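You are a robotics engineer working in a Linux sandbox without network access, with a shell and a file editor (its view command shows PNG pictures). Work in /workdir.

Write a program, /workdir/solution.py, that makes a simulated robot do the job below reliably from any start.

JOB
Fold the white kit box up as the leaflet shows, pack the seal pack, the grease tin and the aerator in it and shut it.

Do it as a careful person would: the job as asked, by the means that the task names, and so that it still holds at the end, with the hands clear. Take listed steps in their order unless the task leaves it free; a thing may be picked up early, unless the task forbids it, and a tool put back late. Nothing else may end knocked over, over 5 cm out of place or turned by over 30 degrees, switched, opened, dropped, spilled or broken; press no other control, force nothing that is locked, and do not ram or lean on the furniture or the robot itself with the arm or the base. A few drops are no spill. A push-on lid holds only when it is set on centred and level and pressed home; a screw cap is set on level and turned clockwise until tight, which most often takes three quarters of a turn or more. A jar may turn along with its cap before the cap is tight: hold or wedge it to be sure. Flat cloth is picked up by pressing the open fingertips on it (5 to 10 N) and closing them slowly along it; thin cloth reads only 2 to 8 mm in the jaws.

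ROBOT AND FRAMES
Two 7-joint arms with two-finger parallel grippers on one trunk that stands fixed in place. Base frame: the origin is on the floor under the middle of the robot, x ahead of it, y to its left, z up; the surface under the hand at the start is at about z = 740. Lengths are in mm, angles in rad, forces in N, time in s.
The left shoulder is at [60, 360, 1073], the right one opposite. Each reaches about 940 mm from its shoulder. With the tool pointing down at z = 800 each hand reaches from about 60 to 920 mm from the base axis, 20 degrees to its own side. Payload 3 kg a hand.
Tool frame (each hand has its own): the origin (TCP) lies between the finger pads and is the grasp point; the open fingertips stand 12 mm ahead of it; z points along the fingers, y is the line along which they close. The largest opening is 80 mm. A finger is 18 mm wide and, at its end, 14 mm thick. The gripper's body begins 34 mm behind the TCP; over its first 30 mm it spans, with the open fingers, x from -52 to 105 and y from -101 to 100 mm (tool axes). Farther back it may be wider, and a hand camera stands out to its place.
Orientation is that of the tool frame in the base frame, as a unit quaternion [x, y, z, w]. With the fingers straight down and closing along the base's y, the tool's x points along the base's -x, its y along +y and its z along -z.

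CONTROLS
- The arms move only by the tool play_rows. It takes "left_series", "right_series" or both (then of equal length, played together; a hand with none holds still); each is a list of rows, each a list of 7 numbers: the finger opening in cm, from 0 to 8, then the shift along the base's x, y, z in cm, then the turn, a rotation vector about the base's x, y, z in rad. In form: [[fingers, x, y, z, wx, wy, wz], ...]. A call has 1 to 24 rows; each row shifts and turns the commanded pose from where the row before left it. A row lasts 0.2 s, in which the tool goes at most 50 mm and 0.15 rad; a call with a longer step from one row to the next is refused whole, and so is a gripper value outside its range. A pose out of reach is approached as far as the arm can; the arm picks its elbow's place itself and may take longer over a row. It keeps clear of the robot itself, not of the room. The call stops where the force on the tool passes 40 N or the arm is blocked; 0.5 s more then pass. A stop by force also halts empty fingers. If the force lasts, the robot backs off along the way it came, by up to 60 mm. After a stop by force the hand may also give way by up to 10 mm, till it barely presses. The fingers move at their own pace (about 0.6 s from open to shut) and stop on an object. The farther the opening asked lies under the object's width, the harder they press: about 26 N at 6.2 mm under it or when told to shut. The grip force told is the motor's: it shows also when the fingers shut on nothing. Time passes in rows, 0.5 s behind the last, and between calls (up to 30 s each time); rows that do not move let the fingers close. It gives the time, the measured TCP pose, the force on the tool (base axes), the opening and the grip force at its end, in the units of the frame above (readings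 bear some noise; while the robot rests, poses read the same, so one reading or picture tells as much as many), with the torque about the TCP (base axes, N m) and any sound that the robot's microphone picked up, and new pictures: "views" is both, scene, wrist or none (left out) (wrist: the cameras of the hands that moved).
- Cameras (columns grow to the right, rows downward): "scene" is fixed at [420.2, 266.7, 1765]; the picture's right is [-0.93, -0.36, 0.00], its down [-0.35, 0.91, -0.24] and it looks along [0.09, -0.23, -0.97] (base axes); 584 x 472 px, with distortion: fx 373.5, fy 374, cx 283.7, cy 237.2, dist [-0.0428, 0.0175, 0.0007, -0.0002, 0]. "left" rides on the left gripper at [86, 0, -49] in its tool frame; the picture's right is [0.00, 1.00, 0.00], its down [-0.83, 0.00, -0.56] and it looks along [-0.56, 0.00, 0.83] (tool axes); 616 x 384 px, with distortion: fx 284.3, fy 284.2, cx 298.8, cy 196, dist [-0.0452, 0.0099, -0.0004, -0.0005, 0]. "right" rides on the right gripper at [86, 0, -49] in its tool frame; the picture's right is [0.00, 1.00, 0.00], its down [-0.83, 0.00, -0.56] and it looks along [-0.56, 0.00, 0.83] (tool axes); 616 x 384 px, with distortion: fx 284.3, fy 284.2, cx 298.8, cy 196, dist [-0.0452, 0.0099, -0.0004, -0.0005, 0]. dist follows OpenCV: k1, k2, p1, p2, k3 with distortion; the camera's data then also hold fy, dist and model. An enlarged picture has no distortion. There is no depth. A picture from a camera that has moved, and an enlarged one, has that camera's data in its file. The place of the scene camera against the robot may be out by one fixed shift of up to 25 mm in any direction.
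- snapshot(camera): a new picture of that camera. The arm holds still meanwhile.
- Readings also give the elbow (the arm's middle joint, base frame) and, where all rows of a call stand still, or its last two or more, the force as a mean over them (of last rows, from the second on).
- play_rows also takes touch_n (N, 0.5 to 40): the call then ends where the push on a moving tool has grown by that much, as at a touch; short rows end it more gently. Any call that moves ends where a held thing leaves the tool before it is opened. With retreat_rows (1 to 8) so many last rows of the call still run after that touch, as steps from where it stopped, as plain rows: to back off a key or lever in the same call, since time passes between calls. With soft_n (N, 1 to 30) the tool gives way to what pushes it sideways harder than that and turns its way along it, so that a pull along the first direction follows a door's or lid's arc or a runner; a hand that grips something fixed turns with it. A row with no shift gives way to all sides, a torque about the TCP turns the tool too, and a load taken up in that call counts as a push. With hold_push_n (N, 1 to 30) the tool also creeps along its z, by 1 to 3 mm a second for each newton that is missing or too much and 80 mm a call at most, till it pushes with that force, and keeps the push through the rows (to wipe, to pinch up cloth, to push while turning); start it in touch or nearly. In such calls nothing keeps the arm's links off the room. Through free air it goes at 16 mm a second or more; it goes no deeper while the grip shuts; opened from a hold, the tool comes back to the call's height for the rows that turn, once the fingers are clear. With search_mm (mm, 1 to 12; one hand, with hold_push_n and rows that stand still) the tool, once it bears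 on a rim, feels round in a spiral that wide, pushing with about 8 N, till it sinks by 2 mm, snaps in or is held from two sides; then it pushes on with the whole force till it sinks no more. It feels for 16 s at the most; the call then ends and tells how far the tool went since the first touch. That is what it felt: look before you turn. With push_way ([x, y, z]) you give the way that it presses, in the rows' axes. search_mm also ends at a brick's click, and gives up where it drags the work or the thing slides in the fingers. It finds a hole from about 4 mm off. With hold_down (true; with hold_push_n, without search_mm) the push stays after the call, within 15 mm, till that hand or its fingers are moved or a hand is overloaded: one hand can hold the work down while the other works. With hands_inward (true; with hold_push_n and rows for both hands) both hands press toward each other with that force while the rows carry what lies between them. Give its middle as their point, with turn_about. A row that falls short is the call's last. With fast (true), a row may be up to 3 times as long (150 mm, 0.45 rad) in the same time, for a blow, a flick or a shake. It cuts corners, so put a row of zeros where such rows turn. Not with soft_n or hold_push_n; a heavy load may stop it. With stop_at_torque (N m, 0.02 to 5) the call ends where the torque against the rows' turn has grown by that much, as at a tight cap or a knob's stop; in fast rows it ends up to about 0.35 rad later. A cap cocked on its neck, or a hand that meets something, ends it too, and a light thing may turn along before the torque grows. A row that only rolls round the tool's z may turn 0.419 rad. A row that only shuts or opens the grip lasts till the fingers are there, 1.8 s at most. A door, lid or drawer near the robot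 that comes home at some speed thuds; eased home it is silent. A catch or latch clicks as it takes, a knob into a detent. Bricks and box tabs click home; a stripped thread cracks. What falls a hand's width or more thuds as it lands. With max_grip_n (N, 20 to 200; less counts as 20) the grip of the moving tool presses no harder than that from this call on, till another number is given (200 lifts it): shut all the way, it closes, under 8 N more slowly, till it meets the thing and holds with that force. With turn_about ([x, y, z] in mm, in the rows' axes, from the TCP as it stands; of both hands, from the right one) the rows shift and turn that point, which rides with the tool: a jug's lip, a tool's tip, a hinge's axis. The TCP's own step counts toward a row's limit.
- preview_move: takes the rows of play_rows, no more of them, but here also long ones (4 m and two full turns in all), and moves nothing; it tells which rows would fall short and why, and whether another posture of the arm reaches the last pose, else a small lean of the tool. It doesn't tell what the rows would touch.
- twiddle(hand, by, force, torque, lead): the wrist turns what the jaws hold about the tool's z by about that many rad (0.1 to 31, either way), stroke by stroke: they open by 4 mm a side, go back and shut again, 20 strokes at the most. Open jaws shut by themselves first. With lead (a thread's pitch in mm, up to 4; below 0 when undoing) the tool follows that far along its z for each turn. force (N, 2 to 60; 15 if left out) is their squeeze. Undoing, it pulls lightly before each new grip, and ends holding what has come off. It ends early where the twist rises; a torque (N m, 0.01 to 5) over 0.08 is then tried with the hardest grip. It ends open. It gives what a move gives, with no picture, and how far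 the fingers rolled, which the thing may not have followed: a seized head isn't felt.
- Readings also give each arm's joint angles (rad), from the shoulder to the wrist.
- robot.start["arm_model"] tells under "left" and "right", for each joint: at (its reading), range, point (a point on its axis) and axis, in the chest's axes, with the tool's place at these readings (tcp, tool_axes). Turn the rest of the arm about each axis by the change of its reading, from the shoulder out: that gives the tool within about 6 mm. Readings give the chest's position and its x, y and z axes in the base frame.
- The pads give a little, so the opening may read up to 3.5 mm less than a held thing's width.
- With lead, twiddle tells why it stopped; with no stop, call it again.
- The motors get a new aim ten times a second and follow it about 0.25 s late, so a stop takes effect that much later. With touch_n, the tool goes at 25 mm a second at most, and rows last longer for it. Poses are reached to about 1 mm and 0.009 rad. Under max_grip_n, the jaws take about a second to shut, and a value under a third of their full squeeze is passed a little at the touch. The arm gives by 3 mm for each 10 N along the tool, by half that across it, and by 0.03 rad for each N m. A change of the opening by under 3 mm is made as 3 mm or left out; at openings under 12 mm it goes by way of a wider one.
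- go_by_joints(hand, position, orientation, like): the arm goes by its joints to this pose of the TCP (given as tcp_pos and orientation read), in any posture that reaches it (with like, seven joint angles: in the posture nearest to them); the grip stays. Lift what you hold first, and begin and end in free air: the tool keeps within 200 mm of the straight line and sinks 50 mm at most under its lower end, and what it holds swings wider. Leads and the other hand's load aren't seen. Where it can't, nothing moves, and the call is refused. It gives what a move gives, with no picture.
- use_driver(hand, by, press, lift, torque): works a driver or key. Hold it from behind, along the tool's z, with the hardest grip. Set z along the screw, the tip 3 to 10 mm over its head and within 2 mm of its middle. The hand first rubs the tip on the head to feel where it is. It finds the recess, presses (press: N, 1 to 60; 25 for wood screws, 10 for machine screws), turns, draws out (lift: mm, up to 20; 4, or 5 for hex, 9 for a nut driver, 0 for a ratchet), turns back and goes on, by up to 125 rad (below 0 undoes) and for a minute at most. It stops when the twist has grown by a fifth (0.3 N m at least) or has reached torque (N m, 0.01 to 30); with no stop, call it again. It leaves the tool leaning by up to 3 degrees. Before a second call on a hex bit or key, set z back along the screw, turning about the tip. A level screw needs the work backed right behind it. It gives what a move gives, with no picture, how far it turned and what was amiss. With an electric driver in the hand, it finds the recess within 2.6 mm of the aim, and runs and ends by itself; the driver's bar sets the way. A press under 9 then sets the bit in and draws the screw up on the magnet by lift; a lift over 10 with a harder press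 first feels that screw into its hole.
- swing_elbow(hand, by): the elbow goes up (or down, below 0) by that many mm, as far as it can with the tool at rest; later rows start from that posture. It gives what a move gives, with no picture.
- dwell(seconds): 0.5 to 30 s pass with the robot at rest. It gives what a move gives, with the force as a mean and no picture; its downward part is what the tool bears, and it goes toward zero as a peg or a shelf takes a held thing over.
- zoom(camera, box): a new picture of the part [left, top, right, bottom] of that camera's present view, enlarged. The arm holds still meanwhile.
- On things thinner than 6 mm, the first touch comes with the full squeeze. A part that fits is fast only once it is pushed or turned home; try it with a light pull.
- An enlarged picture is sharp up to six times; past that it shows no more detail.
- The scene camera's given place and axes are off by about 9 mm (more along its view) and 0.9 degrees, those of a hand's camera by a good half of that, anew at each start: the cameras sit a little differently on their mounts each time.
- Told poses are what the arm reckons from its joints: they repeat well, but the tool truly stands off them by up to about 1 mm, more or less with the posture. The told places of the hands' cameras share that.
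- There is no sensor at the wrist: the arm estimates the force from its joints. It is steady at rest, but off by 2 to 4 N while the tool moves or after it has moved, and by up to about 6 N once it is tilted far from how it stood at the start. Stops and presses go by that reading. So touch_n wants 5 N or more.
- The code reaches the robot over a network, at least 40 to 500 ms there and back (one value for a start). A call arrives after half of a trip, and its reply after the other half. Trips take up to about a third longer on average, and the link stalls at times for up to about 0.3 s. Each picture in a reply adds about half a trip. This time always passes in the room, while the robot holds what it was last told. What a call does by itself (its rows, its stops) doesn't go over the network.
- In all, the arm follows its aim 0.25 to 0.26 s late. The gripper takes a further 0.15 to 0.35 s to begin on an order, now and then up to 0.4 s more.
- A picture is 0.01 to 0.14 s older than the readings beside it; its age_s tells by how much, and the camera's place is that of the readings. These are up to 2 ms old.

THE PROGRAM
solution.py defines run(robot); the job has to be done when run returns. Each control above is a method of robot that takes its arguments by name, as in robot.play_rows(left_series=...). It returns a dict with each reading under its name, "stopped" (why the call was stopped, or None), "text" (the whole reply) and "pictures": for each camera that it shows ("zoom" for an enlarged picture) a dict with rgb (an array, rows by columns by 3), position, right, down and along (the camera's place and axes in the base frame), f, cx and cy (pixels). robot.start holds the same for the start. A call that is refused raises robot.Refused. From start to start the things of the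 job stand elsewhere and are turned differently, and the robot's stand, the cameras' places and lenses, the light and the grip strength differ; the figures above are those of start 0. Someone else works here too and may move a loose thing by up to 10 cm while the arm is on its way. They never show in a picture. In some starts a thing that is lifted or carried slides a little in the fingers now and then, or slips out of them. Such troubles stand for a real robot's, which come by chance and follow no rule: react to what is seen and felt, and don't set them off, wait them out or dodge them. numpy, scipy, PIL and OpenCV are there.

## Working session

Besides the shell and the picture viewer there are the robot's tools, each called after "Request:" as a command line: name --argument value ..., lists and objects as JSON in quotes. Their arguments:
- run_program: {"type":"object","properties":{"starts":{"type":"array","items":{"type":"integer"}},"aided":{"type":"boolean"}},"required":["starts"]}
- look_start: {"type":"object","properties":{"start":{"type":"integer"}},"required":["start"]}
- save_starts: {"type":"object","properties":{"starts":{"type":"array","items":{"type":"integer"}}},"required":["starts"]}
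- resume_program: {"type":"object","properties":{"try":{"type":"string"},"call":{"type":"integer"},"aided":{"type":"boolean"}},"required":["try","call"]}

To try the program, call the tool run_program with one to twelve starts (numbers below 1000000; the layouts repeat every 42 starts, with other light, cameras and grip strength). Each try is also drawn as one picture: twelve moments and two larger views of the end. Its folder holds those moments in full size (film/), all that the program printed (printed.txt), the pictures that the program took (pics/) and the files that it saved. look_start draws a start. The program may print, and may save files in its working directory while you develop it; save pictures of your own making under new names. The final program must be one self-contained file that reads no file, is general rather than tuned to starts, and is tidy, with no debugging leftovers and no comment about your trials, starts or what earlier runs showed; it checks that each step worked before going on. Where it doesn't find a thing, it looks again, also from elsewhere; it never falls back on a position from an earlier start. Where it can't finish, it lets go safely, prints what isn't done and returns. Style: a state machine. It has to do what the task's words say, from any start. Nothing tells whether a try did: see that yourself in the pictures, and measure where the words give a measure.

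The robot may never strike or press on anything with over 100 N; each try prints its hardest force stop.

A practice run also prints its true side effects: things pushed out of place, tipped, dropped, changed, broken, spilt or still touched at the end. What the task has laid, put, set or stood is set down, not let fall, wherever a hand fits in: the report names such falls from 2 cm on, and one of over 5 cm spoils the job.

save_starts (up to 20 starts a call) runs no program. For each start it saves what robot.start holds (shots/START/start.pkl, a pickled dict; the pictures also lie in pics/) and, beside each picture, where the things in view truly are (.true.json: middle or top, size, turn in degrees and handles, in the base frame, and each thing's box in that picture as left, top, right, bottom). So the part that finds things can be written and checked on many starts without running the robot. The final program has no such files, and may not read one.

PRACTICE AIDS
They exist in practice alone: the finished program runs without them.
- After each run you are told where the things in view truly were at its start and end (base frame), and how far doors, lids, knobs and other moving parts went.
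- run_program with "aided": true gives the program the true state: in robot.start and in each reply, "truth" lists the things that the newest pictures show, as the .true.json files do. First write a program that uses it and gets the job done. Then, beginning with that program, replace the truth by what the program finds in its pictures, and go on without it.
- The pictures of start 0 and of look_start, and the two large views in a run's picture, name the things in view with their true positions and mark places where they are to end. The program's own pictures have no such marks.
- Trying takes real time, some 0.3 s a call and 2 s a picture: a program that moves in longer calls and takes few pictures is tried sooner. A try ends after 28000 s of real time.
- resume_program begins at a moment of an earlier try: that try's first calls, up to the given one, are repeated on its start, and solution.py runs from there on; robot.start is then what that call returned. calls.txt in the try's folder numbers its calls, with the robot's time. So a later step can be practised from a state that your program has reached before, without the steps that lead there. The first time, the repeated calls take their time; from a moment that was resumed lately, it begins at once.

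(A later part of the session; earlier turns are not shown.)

View /workdir/m0.png

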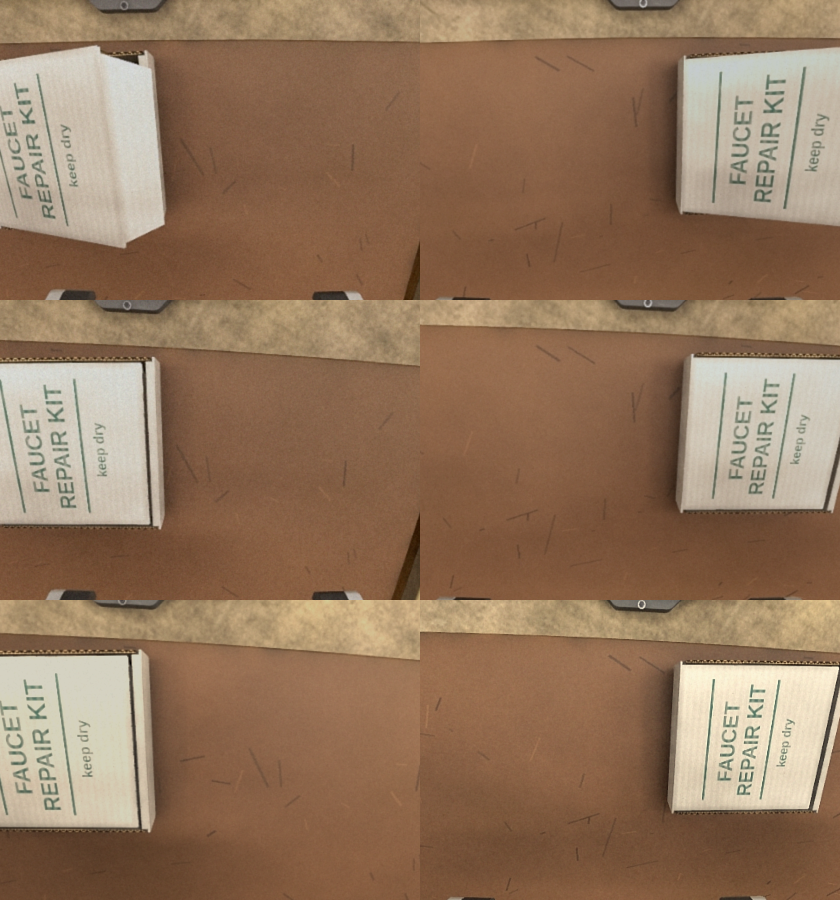

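```bash
cd /workdir/src; wc -l *.py; cat a_head.py b_box.py
```

```text
   62 a_head.py
   99 b_box.py
  327 c_see.py
  149 d_arms.py
   62 dry.py
  909 e_job.py
   17 qq.py
   11 res.py
   78 z_dev.py
 1714 total
"""Fold the white kit box, pack the seal pack, the grease tin and the aerator, and shut it.

Lengths are in mm, angles in degrees, forces in N. Places on the box are given in the box frame:
its origin is on the bench under the middle of the box floor, X runs away from the robot,
Y toward the lid and Z up. The hand on the front wall's side is "fore", the other one "aft".
"""
import itertools
import math
from collections import Counter, namedtuple

import cv2
import numpy as np
from scipy.optimize import least_squares
from scipy.spatial.transform import Rotation

BENCH = 740.0                       # height of the bench top
CARD = 2.8                          # thickness of the card
TIP = 13.1                          # fingertips ahead of the TCP
FINGER = 14.0                       # thickness of a fingertip
SIDE_OF = {"left": 1, "right": -1}
OTHER = {"left": "right", "right": "left"}
NEAR, FAR = -1, 1


class Trouble(Exception):
    """A step did not go as it should."""


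def vec(*values):
    return np.array(values, float)


UP = vec(0, 0, 1)
SHOULDER = {hand: vec(60, 360 * side) for hand, side in SIDE_OF.items()}
REACH = 770.0                       # from the shoulder, with the fingers straight down on the bench


def sin(angle):
    return math.sin(math.radians(angle))


def cos(angle):
    return math.cos(math.radians(angle))


def unit(v):
    return v / np.linalg.norm(v)


def turn(axis, angle):
    return Rotation.from_rotvec(unit(axis) * math.radians(angle)).as_matrix()


def tool_axes(z, x):
    return np.column_stack([x, np.cross(z, x), z])


def steps(start, end, count):
    """Even steps from start (left out) to end."""
    return np.linspace(start, end, count + 1)[1:]


# ---------------------------------------------------------------------------- the box

SIDE_X, SIDE_HEIGHT, EAR_Y = 91.5, 48.4, 93.2
WALL_Y, WALL_HEIGHT = 96.6, 48.1
LID_LENGTH, WING_X = 182.9, 87.0
FRONT_END, FLAP_END = -196.0, 368.0

Panel = namedtuple("Panel", "parent hinge outward outline")


def both_halves(*half):
    return list(half) + [(-x, y) for x, y in reversed(half)]


def cut_blank():
    """The panels as they lie in the flat blank, each after the one that it hangs on."""
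    panels = {
        "floor": Panel(None, None, None, both_halves((91.5, -96.6), (91.5, 96.6))),
        "front": Panel("floor", (0, -96.6), (0, -1), both_halves((93, -144.5), (93, -96.6))),
        "top": Panel("front", (0, -144.5), (0, -1), both_halves((89, -151.4), (89, -144.5))),
        "inner": Panel("top", (0, -151.4), (0, -1), both_halves(
            (32, -196), (35, -199.2), (65.5, -199.2), (68, -196), (86, -196), (88.5, -151.4))),
        "back": Panel("floor", (0, 96.6), (0, 1), both_halves((91.7, 96.6), (91.7, 144.7))),
        "lid": Panel("back", (0, 144.7), (0, 1), both_halves((87, 144.7), (87, 327.6))),
        "flap": Panel("lid", (0, 327.6), (0, 1), both_halves((82, 327.6), (71, 368))),
    }
    wall = [(91.5, -93.2), (139.7, -93.2), (139.7, 93.2), (91.5, 93.2)]
    wing = [(87, 151), (99, 156), (110.5, 167), (119, 180), (127.2, 196), (127.2, 306.5), (87, 322.3)]
    for s in (NEAR, FAR):
        panels["side", s] = Panel("floor", (91.5 * s, 0), (s, 0), [(s * x, y) for x, y in wall])
        panels["wing", s] = Panel("lid", (87 * s, 0), (s, 0), [(s * x, y) for x, y in wing])
        for end, tip in ((-1, 152), (1, 149.5)):
            ear = [(94.7, 93.2), (137.7, 93.2), (137.7, tip - 20), (128, tip), (94.7, tip)]
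            panels["ear", s, end] = Panel(("side", s), (0, 93.2 * end), (0, end),
                                          [(s * x, end * y) for x, y in ear])
    return panels


def rim_points(outline):
    """Points along an outline and the outward normal at each."""
    corners = np.array([(x, y, CARD / 2) for x, y in outline])
    points, normals = [], []
    for a, b in zip(corners, np.roll(corners, -1, 0)):
        count = round(np.linalg.norm(b - a) / 7)
        normal = np.cross(unit(b - a), UP)
        if cv2.pointPolygonTest(np.float32(outline), tuple(((a + b) / 2 + normal)[:2]), False) > 0:
            normal = -normal
        points += [a + (b - a) * (k + 0.5) / count for k in range(count)]
        normals += [normal] * count
    return corners, np.array(points), np.array(normals)


PANELS = cut_blank()
RIMS = {name: rim_points(panel.outline) for name, panel in PANELS.items()}
PLACE = ("x", "y", "yaw")
SIDES = (("side", FAR), ("side", NEAR))
WINGS = (("wing", FAR), ("wing", NEAR))
FRONT_EARS = (("ear", FAR, -1), ("ear", NEAR, -1))


class Box:
    """The box's place ("x", "y", "yaw") and the angle of each crease, under its panel's name."""

    def __init__(self, values):
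        self.values = values
        yaw = values["yaw"]
        self.origin = vec(values["x"], values["y"], BENCH)
        away = vec(cos(yaw), sin(yaw), 0) * (1 if cos(yaw) > 0 else -1)
        self.axes = np.column_stack([away, vec(-sin(yaw), cos(yaw), 0), UP])

    def __getitem__(self, name):
        return self.values.get(name, 0.0)

    def changed(self, values):
        return Box({**self.values, **values})

    def to_base(self, points):
        return self.origin + np.asarray(points, float) @ self.axes.T

    def to_box(self, points):
        return (points - self.origin) @ self.axes

    def placements(self):
        """For each panel, the matrix and shift that take it from the flat blank to the base frame."""
        placed = {"floor": (self.axes, self.origin)}
        for name, panel in PANELS.items():
            if panel.parent:
                matrix, shift = placed[panel.parent]
                if self[name]:
                    hinge = vec(*panel.hinge, CARD / 2)
                    fold = turn(np.cross(vec(*panel.outward, 0), UP), self[name])
                    matrix, shift = matrix @ fold, shift + matrix @ (hinge - fold @ hinge)
                placed[name] = matrix, shift
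        return placed

    def outlines(self):
        return [RIMS[name][0] @ matrix.T + shift for name, (matrix, shift) in self.placements().items()]
```

```bash
cd /workdir/src; cat c_see.py
```

```text
# ---------------------------------------------------------------------------- seeing

BENCH_COLOUR = vec(130, 91, 64)
MOUNT_SPREAD = vec(5, 5, 5, 0.01, 0.01, 0.01)       # how far a hand camera may sit off: mm, rad


def is_bench(rgb):
    r, g, b = np.moveaxis(rgb, -1, 0)
    return (g > 0.6 * r) & (g < 0.8 * r) & (b > 0.38 * r) & (b < 0.64 * r) & (r > 35)


def is_floor(rgb):
    r, g, b = np.moveaxis(rgb, -1, 0)
    return (g >= 0.8 * r) & (g < 1.02 * r) & (b > 0.45 * r) & (b < 0.78 * r) & (r > 45)


def is_card(rgb):
    r, g, b = np.moveaxis(rgb, -1, 0)
    return (g > 0.85 * r) & (g < 1.1 * r) & (b > 0.68 * r) & (b < 1.15 * r) & (b > 75)


def is_blue(rgb):
    r, g, b = np.moveaxis(rgb, -1, 0)
    return (b > 1.15 * r + 8) & (b > g)


def is_green(rgb):
    r, g, b = np.moveaxis(rgb, -1, 0)
    return (g > 1.08 * r) & (g > 1.2 * b) & (g > 60)


def fill(mask, polygons):
    for polygon in polygons:
        cv2.fillPoly(mask, [np.int32(np.round(polygon * 16))], 1, shift=4)
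    return mask


class View:
    """A hand camera's picture, its colours balanced on the bench top."""

    def __init__(self, hand, picture, mounts):
        self.hand, self.camera, self.mounts = hand, picture, mounts
        self.position = np.array(picture["position"], float)
        self.axes = np.column_stack([picture[k] for k in ("right", "down", "along")])
        rgb = picture["rgb"].astype(np.float32)
        r, g, b = np.moveaxis(rgb, -1, 0)
        brown = (g > 0.58 * r) & (g < 0.82 * r) & (b > 0.38 * r) & (b < 0.66 * r) & (r > 50)
        if brown.sum() > 3000:
            rgb *= np.float32(BENCH_COLOUR / np.median(rgb[brown], axis=0))
        self.rgb = rgb
        self.size = vec(rgb.shape[1], rgb.shape[0])
        self.evidence = np.float32(is_card(rgb)) - np.float32(is_bench(rgb))

    def project(self, points, mount=None):
        """Pixels of points in the base frame, and whether each lies in the picture."""
        mount = self.mounts[self.hand] if mount is None else mount
        camera = self.camera
        p = ((points - self.position) @ self.axes - mount[:3]) @ Rotation.from_rotvec(mount[3:]).as_matrix()
        depth = np.maximum(p[..., 2], 5.0)
        x, y = p[..., 0] / depth, p[..., 1] / depth
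        r2 = np.minimum(x * x + y * y, 2.5)
        k1, k2, p1, p2, k3 = camera["dist"]
        radial = 1 + r2 * (k1 + r2 * (k2 + r2 * k3))
        column = camera["cx"] + camera["f"] * (x * radial + 2 * p1 * x * y + p2 * (r2 + 2 * np.minimum(x * x, r2)))
        row = camera["cy"] + camera["fy"] * (y * radial + 2 * p2 * x * y + p1 * (r2 + 2 * np.minimum(y * y, r2)))
        pixels = np.stack([column, row], -1)
        return pixels, (p[..., 2] > 30) & np.all((pixels > 3) & (pixels < self.size - 4), axis=-1)

    def sample(self, pixels):
        pixels = np.float32(pixels)
        return cv2.remap(self.rgb, pixels[..., 0], pixels[..., 1], cv2.INTER_LINEAR)

    def colours(self, grid):
        """The picture's colour at a grid of points in the base frame; black where it doesn't reach."""
        pixels, seen = self.project(grid)
        return self.sample(pixels) * seen[..., None]

    def silhouette(self, box):
        rims = [np.linspace(outline, np.roll(outline, -1, 0), 4, endpoint=False, axis=1).reshape(-1, 3)
                for outline in box.outlines()]
        pixels = np.clip(self.project(np.vstack(rims))[0], -3000, 3000)
        return fill(np.zeros(self.rgb.shape[:2], np.uint8), np.split(pixels, np.cumsum([len(r) for r in rims])[:-1]))

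    def edges(self, box, reach):
        """Follow the box's silhouette and find the step from card to ground within `reach` pixels of it."""
        names, flat, ahead, outer = [], [], [], []
        for name, (matrix, shift) in box.placements().items():
            _, points, normals = RIMS[name]
            facing = (self.position - matrix @ points[0] - shift) @ matrix[:, 2]
            points = points + UP * math.copysign(CARD / 2, facing)
            names += [name] * len(points)
            flat.append(points)
            ahead.append((points + np.cross(UP, normals)) @ matrix.T + shift)
            outer.append((points + normals) @ matrix.T + shift)
        flat = np.vstack(flat)
        pixels, seen = self.project(place_points(box, names, flat))
        normals = (self.project(np.vstack(ahead))[0] - pixels) @ vec((0, 1), (-1, 0))
        normals /= np.linalg.norm(normals, axis=1, keepdims=True) + 1e-9
        normals *= np.sign(np.sum(normals * (self.project(np.vstack(outer))[0] - pixels), 1, keepdims=True))
        mask = self.silhouette(box)
        for gap in (2.5, 6):
            beside = np.int32(np.clip(np.round(pixels + gap * normals), 0, self.size - 1))
            seen &= mask[beside[:, 1], beside[:, 0]] == 0
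        if not seen.any():
            return Edges([], flat[seen], pixels[seen], normals[seen], np.zeros(0), 0)
        index = np.flatnonzero(seen)
        pixels, normals = pixels[index], normals[index]

        offsets = np.arange(-reach - 5, reach + 7.1, 0.5)
        profile = self.sample(pixels[:, None] + offsets[None, :, None] * normals[:, None])
        card, ground, blue = is_card(profile), is_bench(profile) | is_floor(profile), profile[..., 2]
        k = np.arange(10, len(offsets) - 14)
        drop = blue[:, k - 2] - blue[:, k + 2]
        card &= ~ground | (blue > 1.5 * blue[:, -1:])
        valid = card[:, k - 5] & card[:, k - 3] & (ground[:, k + 8] | ground[:, k + 13]) & ~card[:, k + 5]
        best = np.argmax(np.where(valid, drop, 0), axis=1)
        rows = np.arange(len(best))
        good = valid[rows, best] & (drop[rows, best] > 18)
        around = k[best][:, None] + np.arange(-3, 4)
        slope = np.maximum(blue[rows[:, None], around - 1] - blue[rows[:, None], around + 1], 1e-3) ** 2
        off = np.sum(slope * offsets[around], 1) / slope.sum(1)
        return Edges([names[i] for i in index[good]], flat[index[good]],
                     (pixels + off[:, None] * normals)[good], normals[good], off[good], len(index))


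Edges = namedtuple("Edges", "names flat pixels normals off tried")


def place_points(box, names, flat):
    """Base-frame places of points that are given on the flat blank, each with its panel's name."""
    placed, points, start = box.placements(), np.empty_like(flat), 0
    for name, run in itertools.groupby(names):
        end = start + len(list(run))
        points[start:end] = flat[start:end] @ placed[name][0].T + placed[name][1]
        start = end
    return points


def fit_box(views, box, free, reaches=(10, 5, 2.5), calibrate=False):
    """Move the `free` values of the box, and with `calibrate` the cameras' mounts, onto the edges seen."""
    mounts = views[0].mounts
    hands = sorted(mounts) if calibrate else []
    for reach in reaches:
        found = [(view, view.edges(box, reach)) for view in views]
        start = vec(*[box[name] for name in free])

        def unpack(x):
            tried = dict(mounts, **dict(zip(hands, x[len(free):].reshape(-1, 6) * MOUNT_SPREAD)))
            return box.changed(dict(zip(free, start + x[:len(free)]))), tried

        def misfit(x):
            moved, tried = unpack(x)
            parts = [x[:len(free)] * 0.05, x[len(free):] * 0.5]
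            for view, edges in found:
                pixels = view.project(place_points(moved, edges.names, edges.flat), tried[view.hand])[0]
                parts.append(np.sum((pixels - edges.pixels) * edges.normals, 1))
            return np.concatenate(parts)

        first = np.concatenate([np.zeros(len(free))] + [mounts[hand] / MOUNT_SPREAD for hand in hands])
        box, tried = unpack(least_squares(misfit, first, loss="cauchy", f_scale=reach / 4, max_nfev=12).x)
        box = box.changed({name: np.clip(box[name], -10, 100) for name in free if name not in PLACE})
        mounts.update(tried)
    return box


def support(views, box, panels=None):
    """How many points of the silhouette (of these panels) lie on an edge, and their share of all."""
    hits = tried = 0
    for view in views:
        edges = view.edges(box, 2.5)
        hits += sum(abs(off) < 1.5 and (panels is None or name in panels)
                    for name, off in zip(edges.names, edges.off))
        tried += edges.tried
    return hits, hits / max(tried, 1)


def likeliest(views, boxes, reach=8):
    """The one of these boxes whose silhouette has the most edge close by."""
    return max(boxes, key=lambda box: sum(np.sum(1 - abs(view.edges(box, reach).off) / (reach + 2))
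                                          for view in views))


def cover(views, box):
    """How much card lies within the box's silhouette, less how much bench."""
    return sum(cv2.sumElems(view.evidence * view.silhouette(box))[0] for view in views)


def slide_onto(views, box, free):
    """A coarse search from far off: change the box step by step for as long as more card gets covered."""
    moves = [move for move in ({"x": 1}, {"y": 1}, {"yaw": 0.3}, {"lid": 0.4}, {"back": 0.5, "lid": -0.5})
             if set(move) <= set(free)]
    best = cover(views, box)
    for step in (32, 16, 8, 4):
        while moves:
            boxes = [box.changed({name: box[name] + by * size for name, size in move.items()})
                     for move in moves for by in (step, -step)]
            scores = [cover(views, tried) for tried in boxes]
            if max(scores) <= best:
                break
            best, box = max(scores), boxes[np.argmax(scores)]
    return box


def find_box(views, box, free, seeds):
    """Fit the box from where it last was, with the likeliest of the seeds' creases; if that is poor, search wider."""
    boxes = [box.changed(seed) for seed in seeds] or [box]
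    fits = [fit_box(views, likeliest(views, boxes), free)]
    if support(views, fits[0])[1] < 0.63:
        for start in boxes[::len(boxes) // 4 + 1]:
            slid = slide_onto(views, start, free)
            fits.append(fit_box(views, likeliest(views, [slid] + [slid.changed(seed) for seed in seeds]), free,
                                reaches=(14, 10, 5, 2.5)))
    return max(fits, key=lambda fit: math.prod(support(views, fit)))


def level_grid(xs, ys, height):
    x, y = np.meshgrid(xs, ys, indexing="ij")
    return np.stack([x, y, np.full(x.shape, BENCH + height)], -1)


class BenchMap:
    """A plan of the bench in square cells, put together from several views."""

    CELL = 4.0
    XS, YS = np.arange(200, 1150, CELL), np.arange(-800, 800, CELL)

    def __init__(self, views):
        grid = level_grid(self.XS, self.YS, 1)
        self.points = grid[..., :2]
        colours = [view.colours(grid) for view in views]
        self.bench = np.any([is_bench(c) for c in colours], axis=0)
        self.floor = np.any([is_floor(c) for c in colours], axis=0)
        self.card = np.any([is_card(c) & (c[..., 2] > 125) for c in colours], axis=0) & ~self.bench

    def footprint(self, polygons):
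        corner = vec(self.YS[0], self.XS[0])
        return fill(np.zeros(self.bench.shape, np.uint8), [(p[:, 1::-1] - corner) / self.CELL for p in polygons]) > 0

    def distance_to(self, cells):
        return cv2.distanceTransform(np.uint8(~cells), cv2.DIST_L2, 5) * self.CELL

    def find_blank(self):
        """The flat blank that best matches the card, with bench all round it."""
        pad = 100
        evidence = np.pad(np.float32(self.card) - np.float32(self.bench), pad)
        best, found = -np.inf, None
        for yaw in range(0, 360, 3):
            outlines = Box({"x": 0, "y": 0, "yaw": yaw}).outlines()
            shape = fill(np.zeros((2 * pad + 1,) * 2, np.uint8), [p[:, 1::-1] / self.CELL + pad for p in outlines])
            pattern = 3 * np.float32(shape) - 2 * np.float32(cv2.dilate(shape, np.ones((11, 11), np.uint8)))
            _, score, _, (column, row) = cv2.minMaxLoc(cv2.matchTemplate(evidence, pattern, cv2.TM_CCORR))
            if score > best:
                best, found = score, Box({"x": self.XS[row], "y": self.YS[column], "yaw": yaw})
        return found

    def survey(self, box, items):
        """Find the bench's front edge, and the part of its top that only the job's things stand on."""
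        covered = self.distance_to(self.footprint(box.outlines())) < 10
        for item in items:
            covered |= np.linalg.norm(self.points - item.place, axis=-1) < item.radius + 25
        plain = cv2.morphologyEx(np.uint8(self.bench), cv2.MORPH_CLOSE, np.ones((3, 3), np.uint8))
        plain = cv2.morphologyEx(plain, cv2.MORPH_OPEN, np.ones((7, 15), np.uint8)) > 0
        _, labels, stats, _ = cv2.connectedComponentsWithStats(np.uint8(plain | covered), connectivity=4)
        top = labels == 1 + np.argmax(stats[1:, cv2.CC_STAT_AREA])
        rows = (top & plain).sum(1) + (covered.sum(1) * 0.5) > 0.3 * top.sum(1).max()
        rows &= (top & ~covered & self.floor).sum(1) < 0.4 * (top & ~covered).sum(1)
        self.edge = self.XS[np.argmax(rows)]
        top &= self.points[..., 0] >= self.edge
        self.top = cv2.morphologyEx(np.uint8(top), cv2.MORPH_CLOSE, np.ones((9, 9), np.uint8)) > 0
        self.tall = ~self.top & (self.points[..., 0] > self.edge + 150) & (abs(self.points[..., 1]) < 480)

    def depth(self, y_low, y_high):
        """Up to which x the bench is free between these two y."""
        blocked = ~self.top[:, (self.YS > y_low) & (self.YS < y_high)].all(1) & (self.XS > self.edge + 150)
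        return self.XS[np.argmax(blocked)]


Kind = namedtuple("Kind", "colour yellowish length width face_area slot")
ITEMS = {
    "seal pack": Kind(is_blue, False, 70, 45, (2400, 6500), (0, 35)),
    "grease tin": Kind(is_green, False, 48, 48, (1100, 2700), (35, -40)),
    "aerator": Kind(is_green, True, 24, 24, (110, 750), (-42, -40)),
}
ITEM_HEIGHT = 20.0
Item = namedtuple("Item", "name place heading radius")


def find_items(view, name, middle, span, cell=1.0):
    """All things round `middle` that show whole, with the item's colour and size and bench or card about them."""
    kind = ITEMS[name]
    grid = level_grid(*(np.arange(c - s, c + s, cell) for c, s in zip(middle, span)), ITEM_HEIGHT + 1)
    colours = view.colours(grid)
    mask = cv2.morphologyEx(np.uint8(kind.colour(colours)), cv2.MORPH_CLOSE, np.ones((3, 3), np.uint8))
    unseen = cv2.dilate(np.uint8(colours.sum(-1) == 0), np.ones((5, 5), np.uint8))
    found = []
    for contour in cv2.findContours(mask, cv2.RETR_EXTERNAL, cv2.CHAIN_APPROX_NONE)[0]:
        face = cv2.fillConvexPoly(np.zeros_like(mask), cv2.convexHull(contour), 1) > 0
        if not kind.face_area[0] < face.sum() * cell ** 2 < kind.face_area[1] or unseen[face].any():
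            continue
        around = colours[cv2.dilate(np.uint8(face), np.ones((int(40 / cell),) * 2, np.uint8)) > face]
        red, _, blue = np.median(colours[face & (mask > 0)], axis=0)
        if np.mean(is_bench(around) | is_card(around)) < 0.4 or (red > 1.25 * blue) != kind.yellowish:
            continue
        points = grid[face][:, :2]
        if kind.length == kind.width:
            found.append(Item(name, points.mean(0), None, kind.width / 2))
        else:
            found.append(Item(name, *fit_block(points, view.position, kind), math.hypot(kind.length, kind.width) / 2))
    return found


def fit_block(points, eye, kind):
    """Middle and heading of a block from its silhouette, which holds its top and the sides that show."""
    ways = np.array([(cos(a), sin(a)) for a in range(0, 360, 10)])
    extent = (points @ ways.T).max(0)
    shrink = ITEM_HEIGHT / (eye[2] - BENCH)
    corners = np.array([(a * kind.length / 2, b * kind.width / 2, 0) for a in (-1, 1) for b in (-1, 1)])

    def misfit(x):
        top = x[:2] + (corners @ turn(UP, x[2]).T)[:, :2]
        return (np.vstack([top, top + (eye[:2] - top) * shrink]) @ ways.T).max(0) + x[3] - extent

    fits = [least_squares(misfit, [*points.mean(0), heading, 0], loss="soft_l1") for heading in (0, 45, 90, 135)]
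    x = min(fits, key=lambda fit: fit.cost).x
    return x[:2], x[2]
```

```bash
cd /workdir/src; cat d_arms.py
```

```text
# ---------------------------------------------------------------------------- moving

Pose = namedtuple("Pose", "position rotation gap", defaults=(None, None, None))


def between(a, b):
    """The shift and the rotation vector that lead from one pose to another."""
    return b.position - a.position, Rotation.from_matrix(b.rotation @ a.rotation.T).as_rotvec()


class Arms:
    """Both arms: turns way points into rows, and keeps the last readings."""

    def __init__(self, robot):
        self.robot = robot
        self.readings = dict(robot.start)
        self.mounts = {hand: np.zeros(6) for hand in SIDE_OF}
        self.aim = {hand: Pose(gap=self.gap(hand)) for hand in SIDE_OF}
        self.clicks = 0
        self.settle(*SIDE_OF)

    def position(self, hand):
        return np.array(self.readings[hand + "_tcp_pos"], float)

    def rotation(self, hand):
        return Rotation.from_quat(self.readings[hand + "_orientation"]).as_matrix()

    def force(self, hand):
        return np.array(self.readings[hand + "_contact_force"], float)

    def gap(self, hand):
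        return self.readings[hand + "_finger_gap"]

    def settle(self, *hands):
        """Count further moves from where these hands truly are."""
        for hand in hands:
            self.aim[hand] = Pose(self.position(hand), self.rotation(hand), self.aim[hand].gap)

    def call(self, control, **arguments):
        try:
            reply = getattr(self.robot, control)(**arguments)
        except self.robot.Refused as refusal:
            raise Trouble(f"the robot refused a move: {refusal}") from refusal
        self.readings.update(reply)
        self.clicks += str(reply.get("heard")).count("click")
        return reply

    def wait(self, seconds):
        self.call("dwell", seconds=seconds)

    def view(self, hand):
        return View(hand, self.call("snapshot", camera=hand)["pictures"][hand], self.mounts)

    def move(self, paths, step=40.0, **options):
        """Take each hand through its way points, in step with the other; None in a Pose keeps that part."""
        aims, rows = {hand: self.aim[hand] for hand in paths}, []
        for poses in itertools.zip_longest(*paths.values(), fillvalue=Pose()):
            ends = {hand: Pose(*(old if new is None else new for old, new in zip(aims[hand], pose)))
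                    for hand, pose in zip(paths, poses)}
            legs = {hand: between(aims[hand], ends[hand]) for hand in paths}
            count = max(1, *(math.ceil(max(np.linalg.norm(shift) / step, np.linalg.norm(twist) / 0.13) - 1e-6)
                             for shift, twist in legs.values()))
            rows += [{hand: Pose(aims[hand].position + shift * t,
                                 Rotation.from_rotvec(twist * t).as_matrix() @ aims[hand].rotation, ends[hand].gap)
                      for hand, (shift, twist) in legs.items()} for t in steps(0, 1, count)]
            aims = ends
        retries = 2
        while rows:
            played, rows = rows[:24], rows[24:]
            if self.play(played, **options) or self.miss(played[-1]) < 1.5:
                continue
            if retries:
                retries -= 1
                if "meet the other arm" in self.readings["text"]:
                    self.spread_elbows()
                rows = played[np.argmin([self.miss(row) for row in played]):] + rows
            elif self.miss(played[-1]) > 9:
                raise Trouble("a pose was out of reach")

    def play(self, rows, **options):
        """Play poses as the rows of one call; tell whether the arms followed all of them."""
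        hands, series = list(rows[0]), {}
        for hand in hands:
            way = [self.aim[hand]] + [row[hand] for row in rows]
            legs = [between(a, b) for a, b in zip(way, way[1:])]
            series[hand + "_series"] = [vec(pose.gap / 10, *shift / 10, *twist).tolist()
                                        for pose, (shift, twist) in zip(way[1:], legs)]
        reply = self.call("play_rows", **series, **options)
        self.aim.update(rows[-1])
        if reply["stopped"]:
            resting = {hand: self.aim[hand] for hand in SIDE_OF if hand not in hands}
            self.settle(*SIDE_OF)
            if "left the tool" in reply["stopped"] and all(self.aim[hand].gap > 0 for hand in hands):
                if resting:
                    self.play([resting])
                return False
            for hand in hands:
                gripping = self.readings[hand + "_finger_force"] > 5
                self.aim[hand] = self.aim[hand]._replace(gap=0.0 if gripping else np.clip(self.gap(hand), 0, 80))
            raise Trouble(reply["stopped"])
        short = [hand for hand in hands if hand + " hand out of reach" in reply["text"] or
                 np.linalg.norm(self.position(hand) - self.aim[hand].position) > 6 > np.linalg.norm(self.force(hand))]
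        self.settle(*short)
        return not short

    def miss(self, row):
        """How far the hands are from these poses; a turn counts as the way of a point 100 mm out."""
        legs = [between(self.aim[hand], pose) for hand, pose in row.items()]
        return max(np.linalg.norm(shift) + 100 * np.linalg.norm(twist) for shift, twist in legs)

    def joints(self, hand):
        return np.array(self.readings[hand + "_joint angles"], float)

    def spread_elbows(self):
        """Lower the elbows that lean outward, which takes the forearms further apart."""
        for hand in SIDE_OF:
            _, pitch, roll = self.joints(hand)[:3]
            if pitch > 0.2 and 0.05 < roll < 1:
                self.call("swing_elbow", hand=hand, by=-45)

    def straighten(self, hand):
        """In free air, bring an elbow that has wandered back to leaning a little outward."""
        joints = self.joints(hand)
        if not 0 < joints[2] < 0.7:
            self.call("go_by_joints", hand=hand, position=self.position(hand).tolist(),
                      orientation=Rotation.from_matrix(self.rotation(hand)).as_quat().tolist(),
                      like=[-0.15, 0.1, 0.35, 2.3, 0, 0.8, joints[6]])
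            self.settle(hand)

    def go(self, hand, *path, **options):
        self.move({hand: path}, **options)

    def touch(self, hand, pose, force):
        """Go gently to a pose; tell whether something stopped the hand on its way."""
        try:
            self.go(hand, pose, step=4, touch_n=force)
        except Trouble:
            if "as much as was asked" not in str(self.readings["stopped"]):
                raise
            return True
        return False

    def shift(self, hand, by, **options):
        self.go(hand, Pose(self.aim[hand].position + by), **options)

    def set_gap(self, hand, gap, **options):
        self.go(hand, Pose(gap=gap), **options)
```

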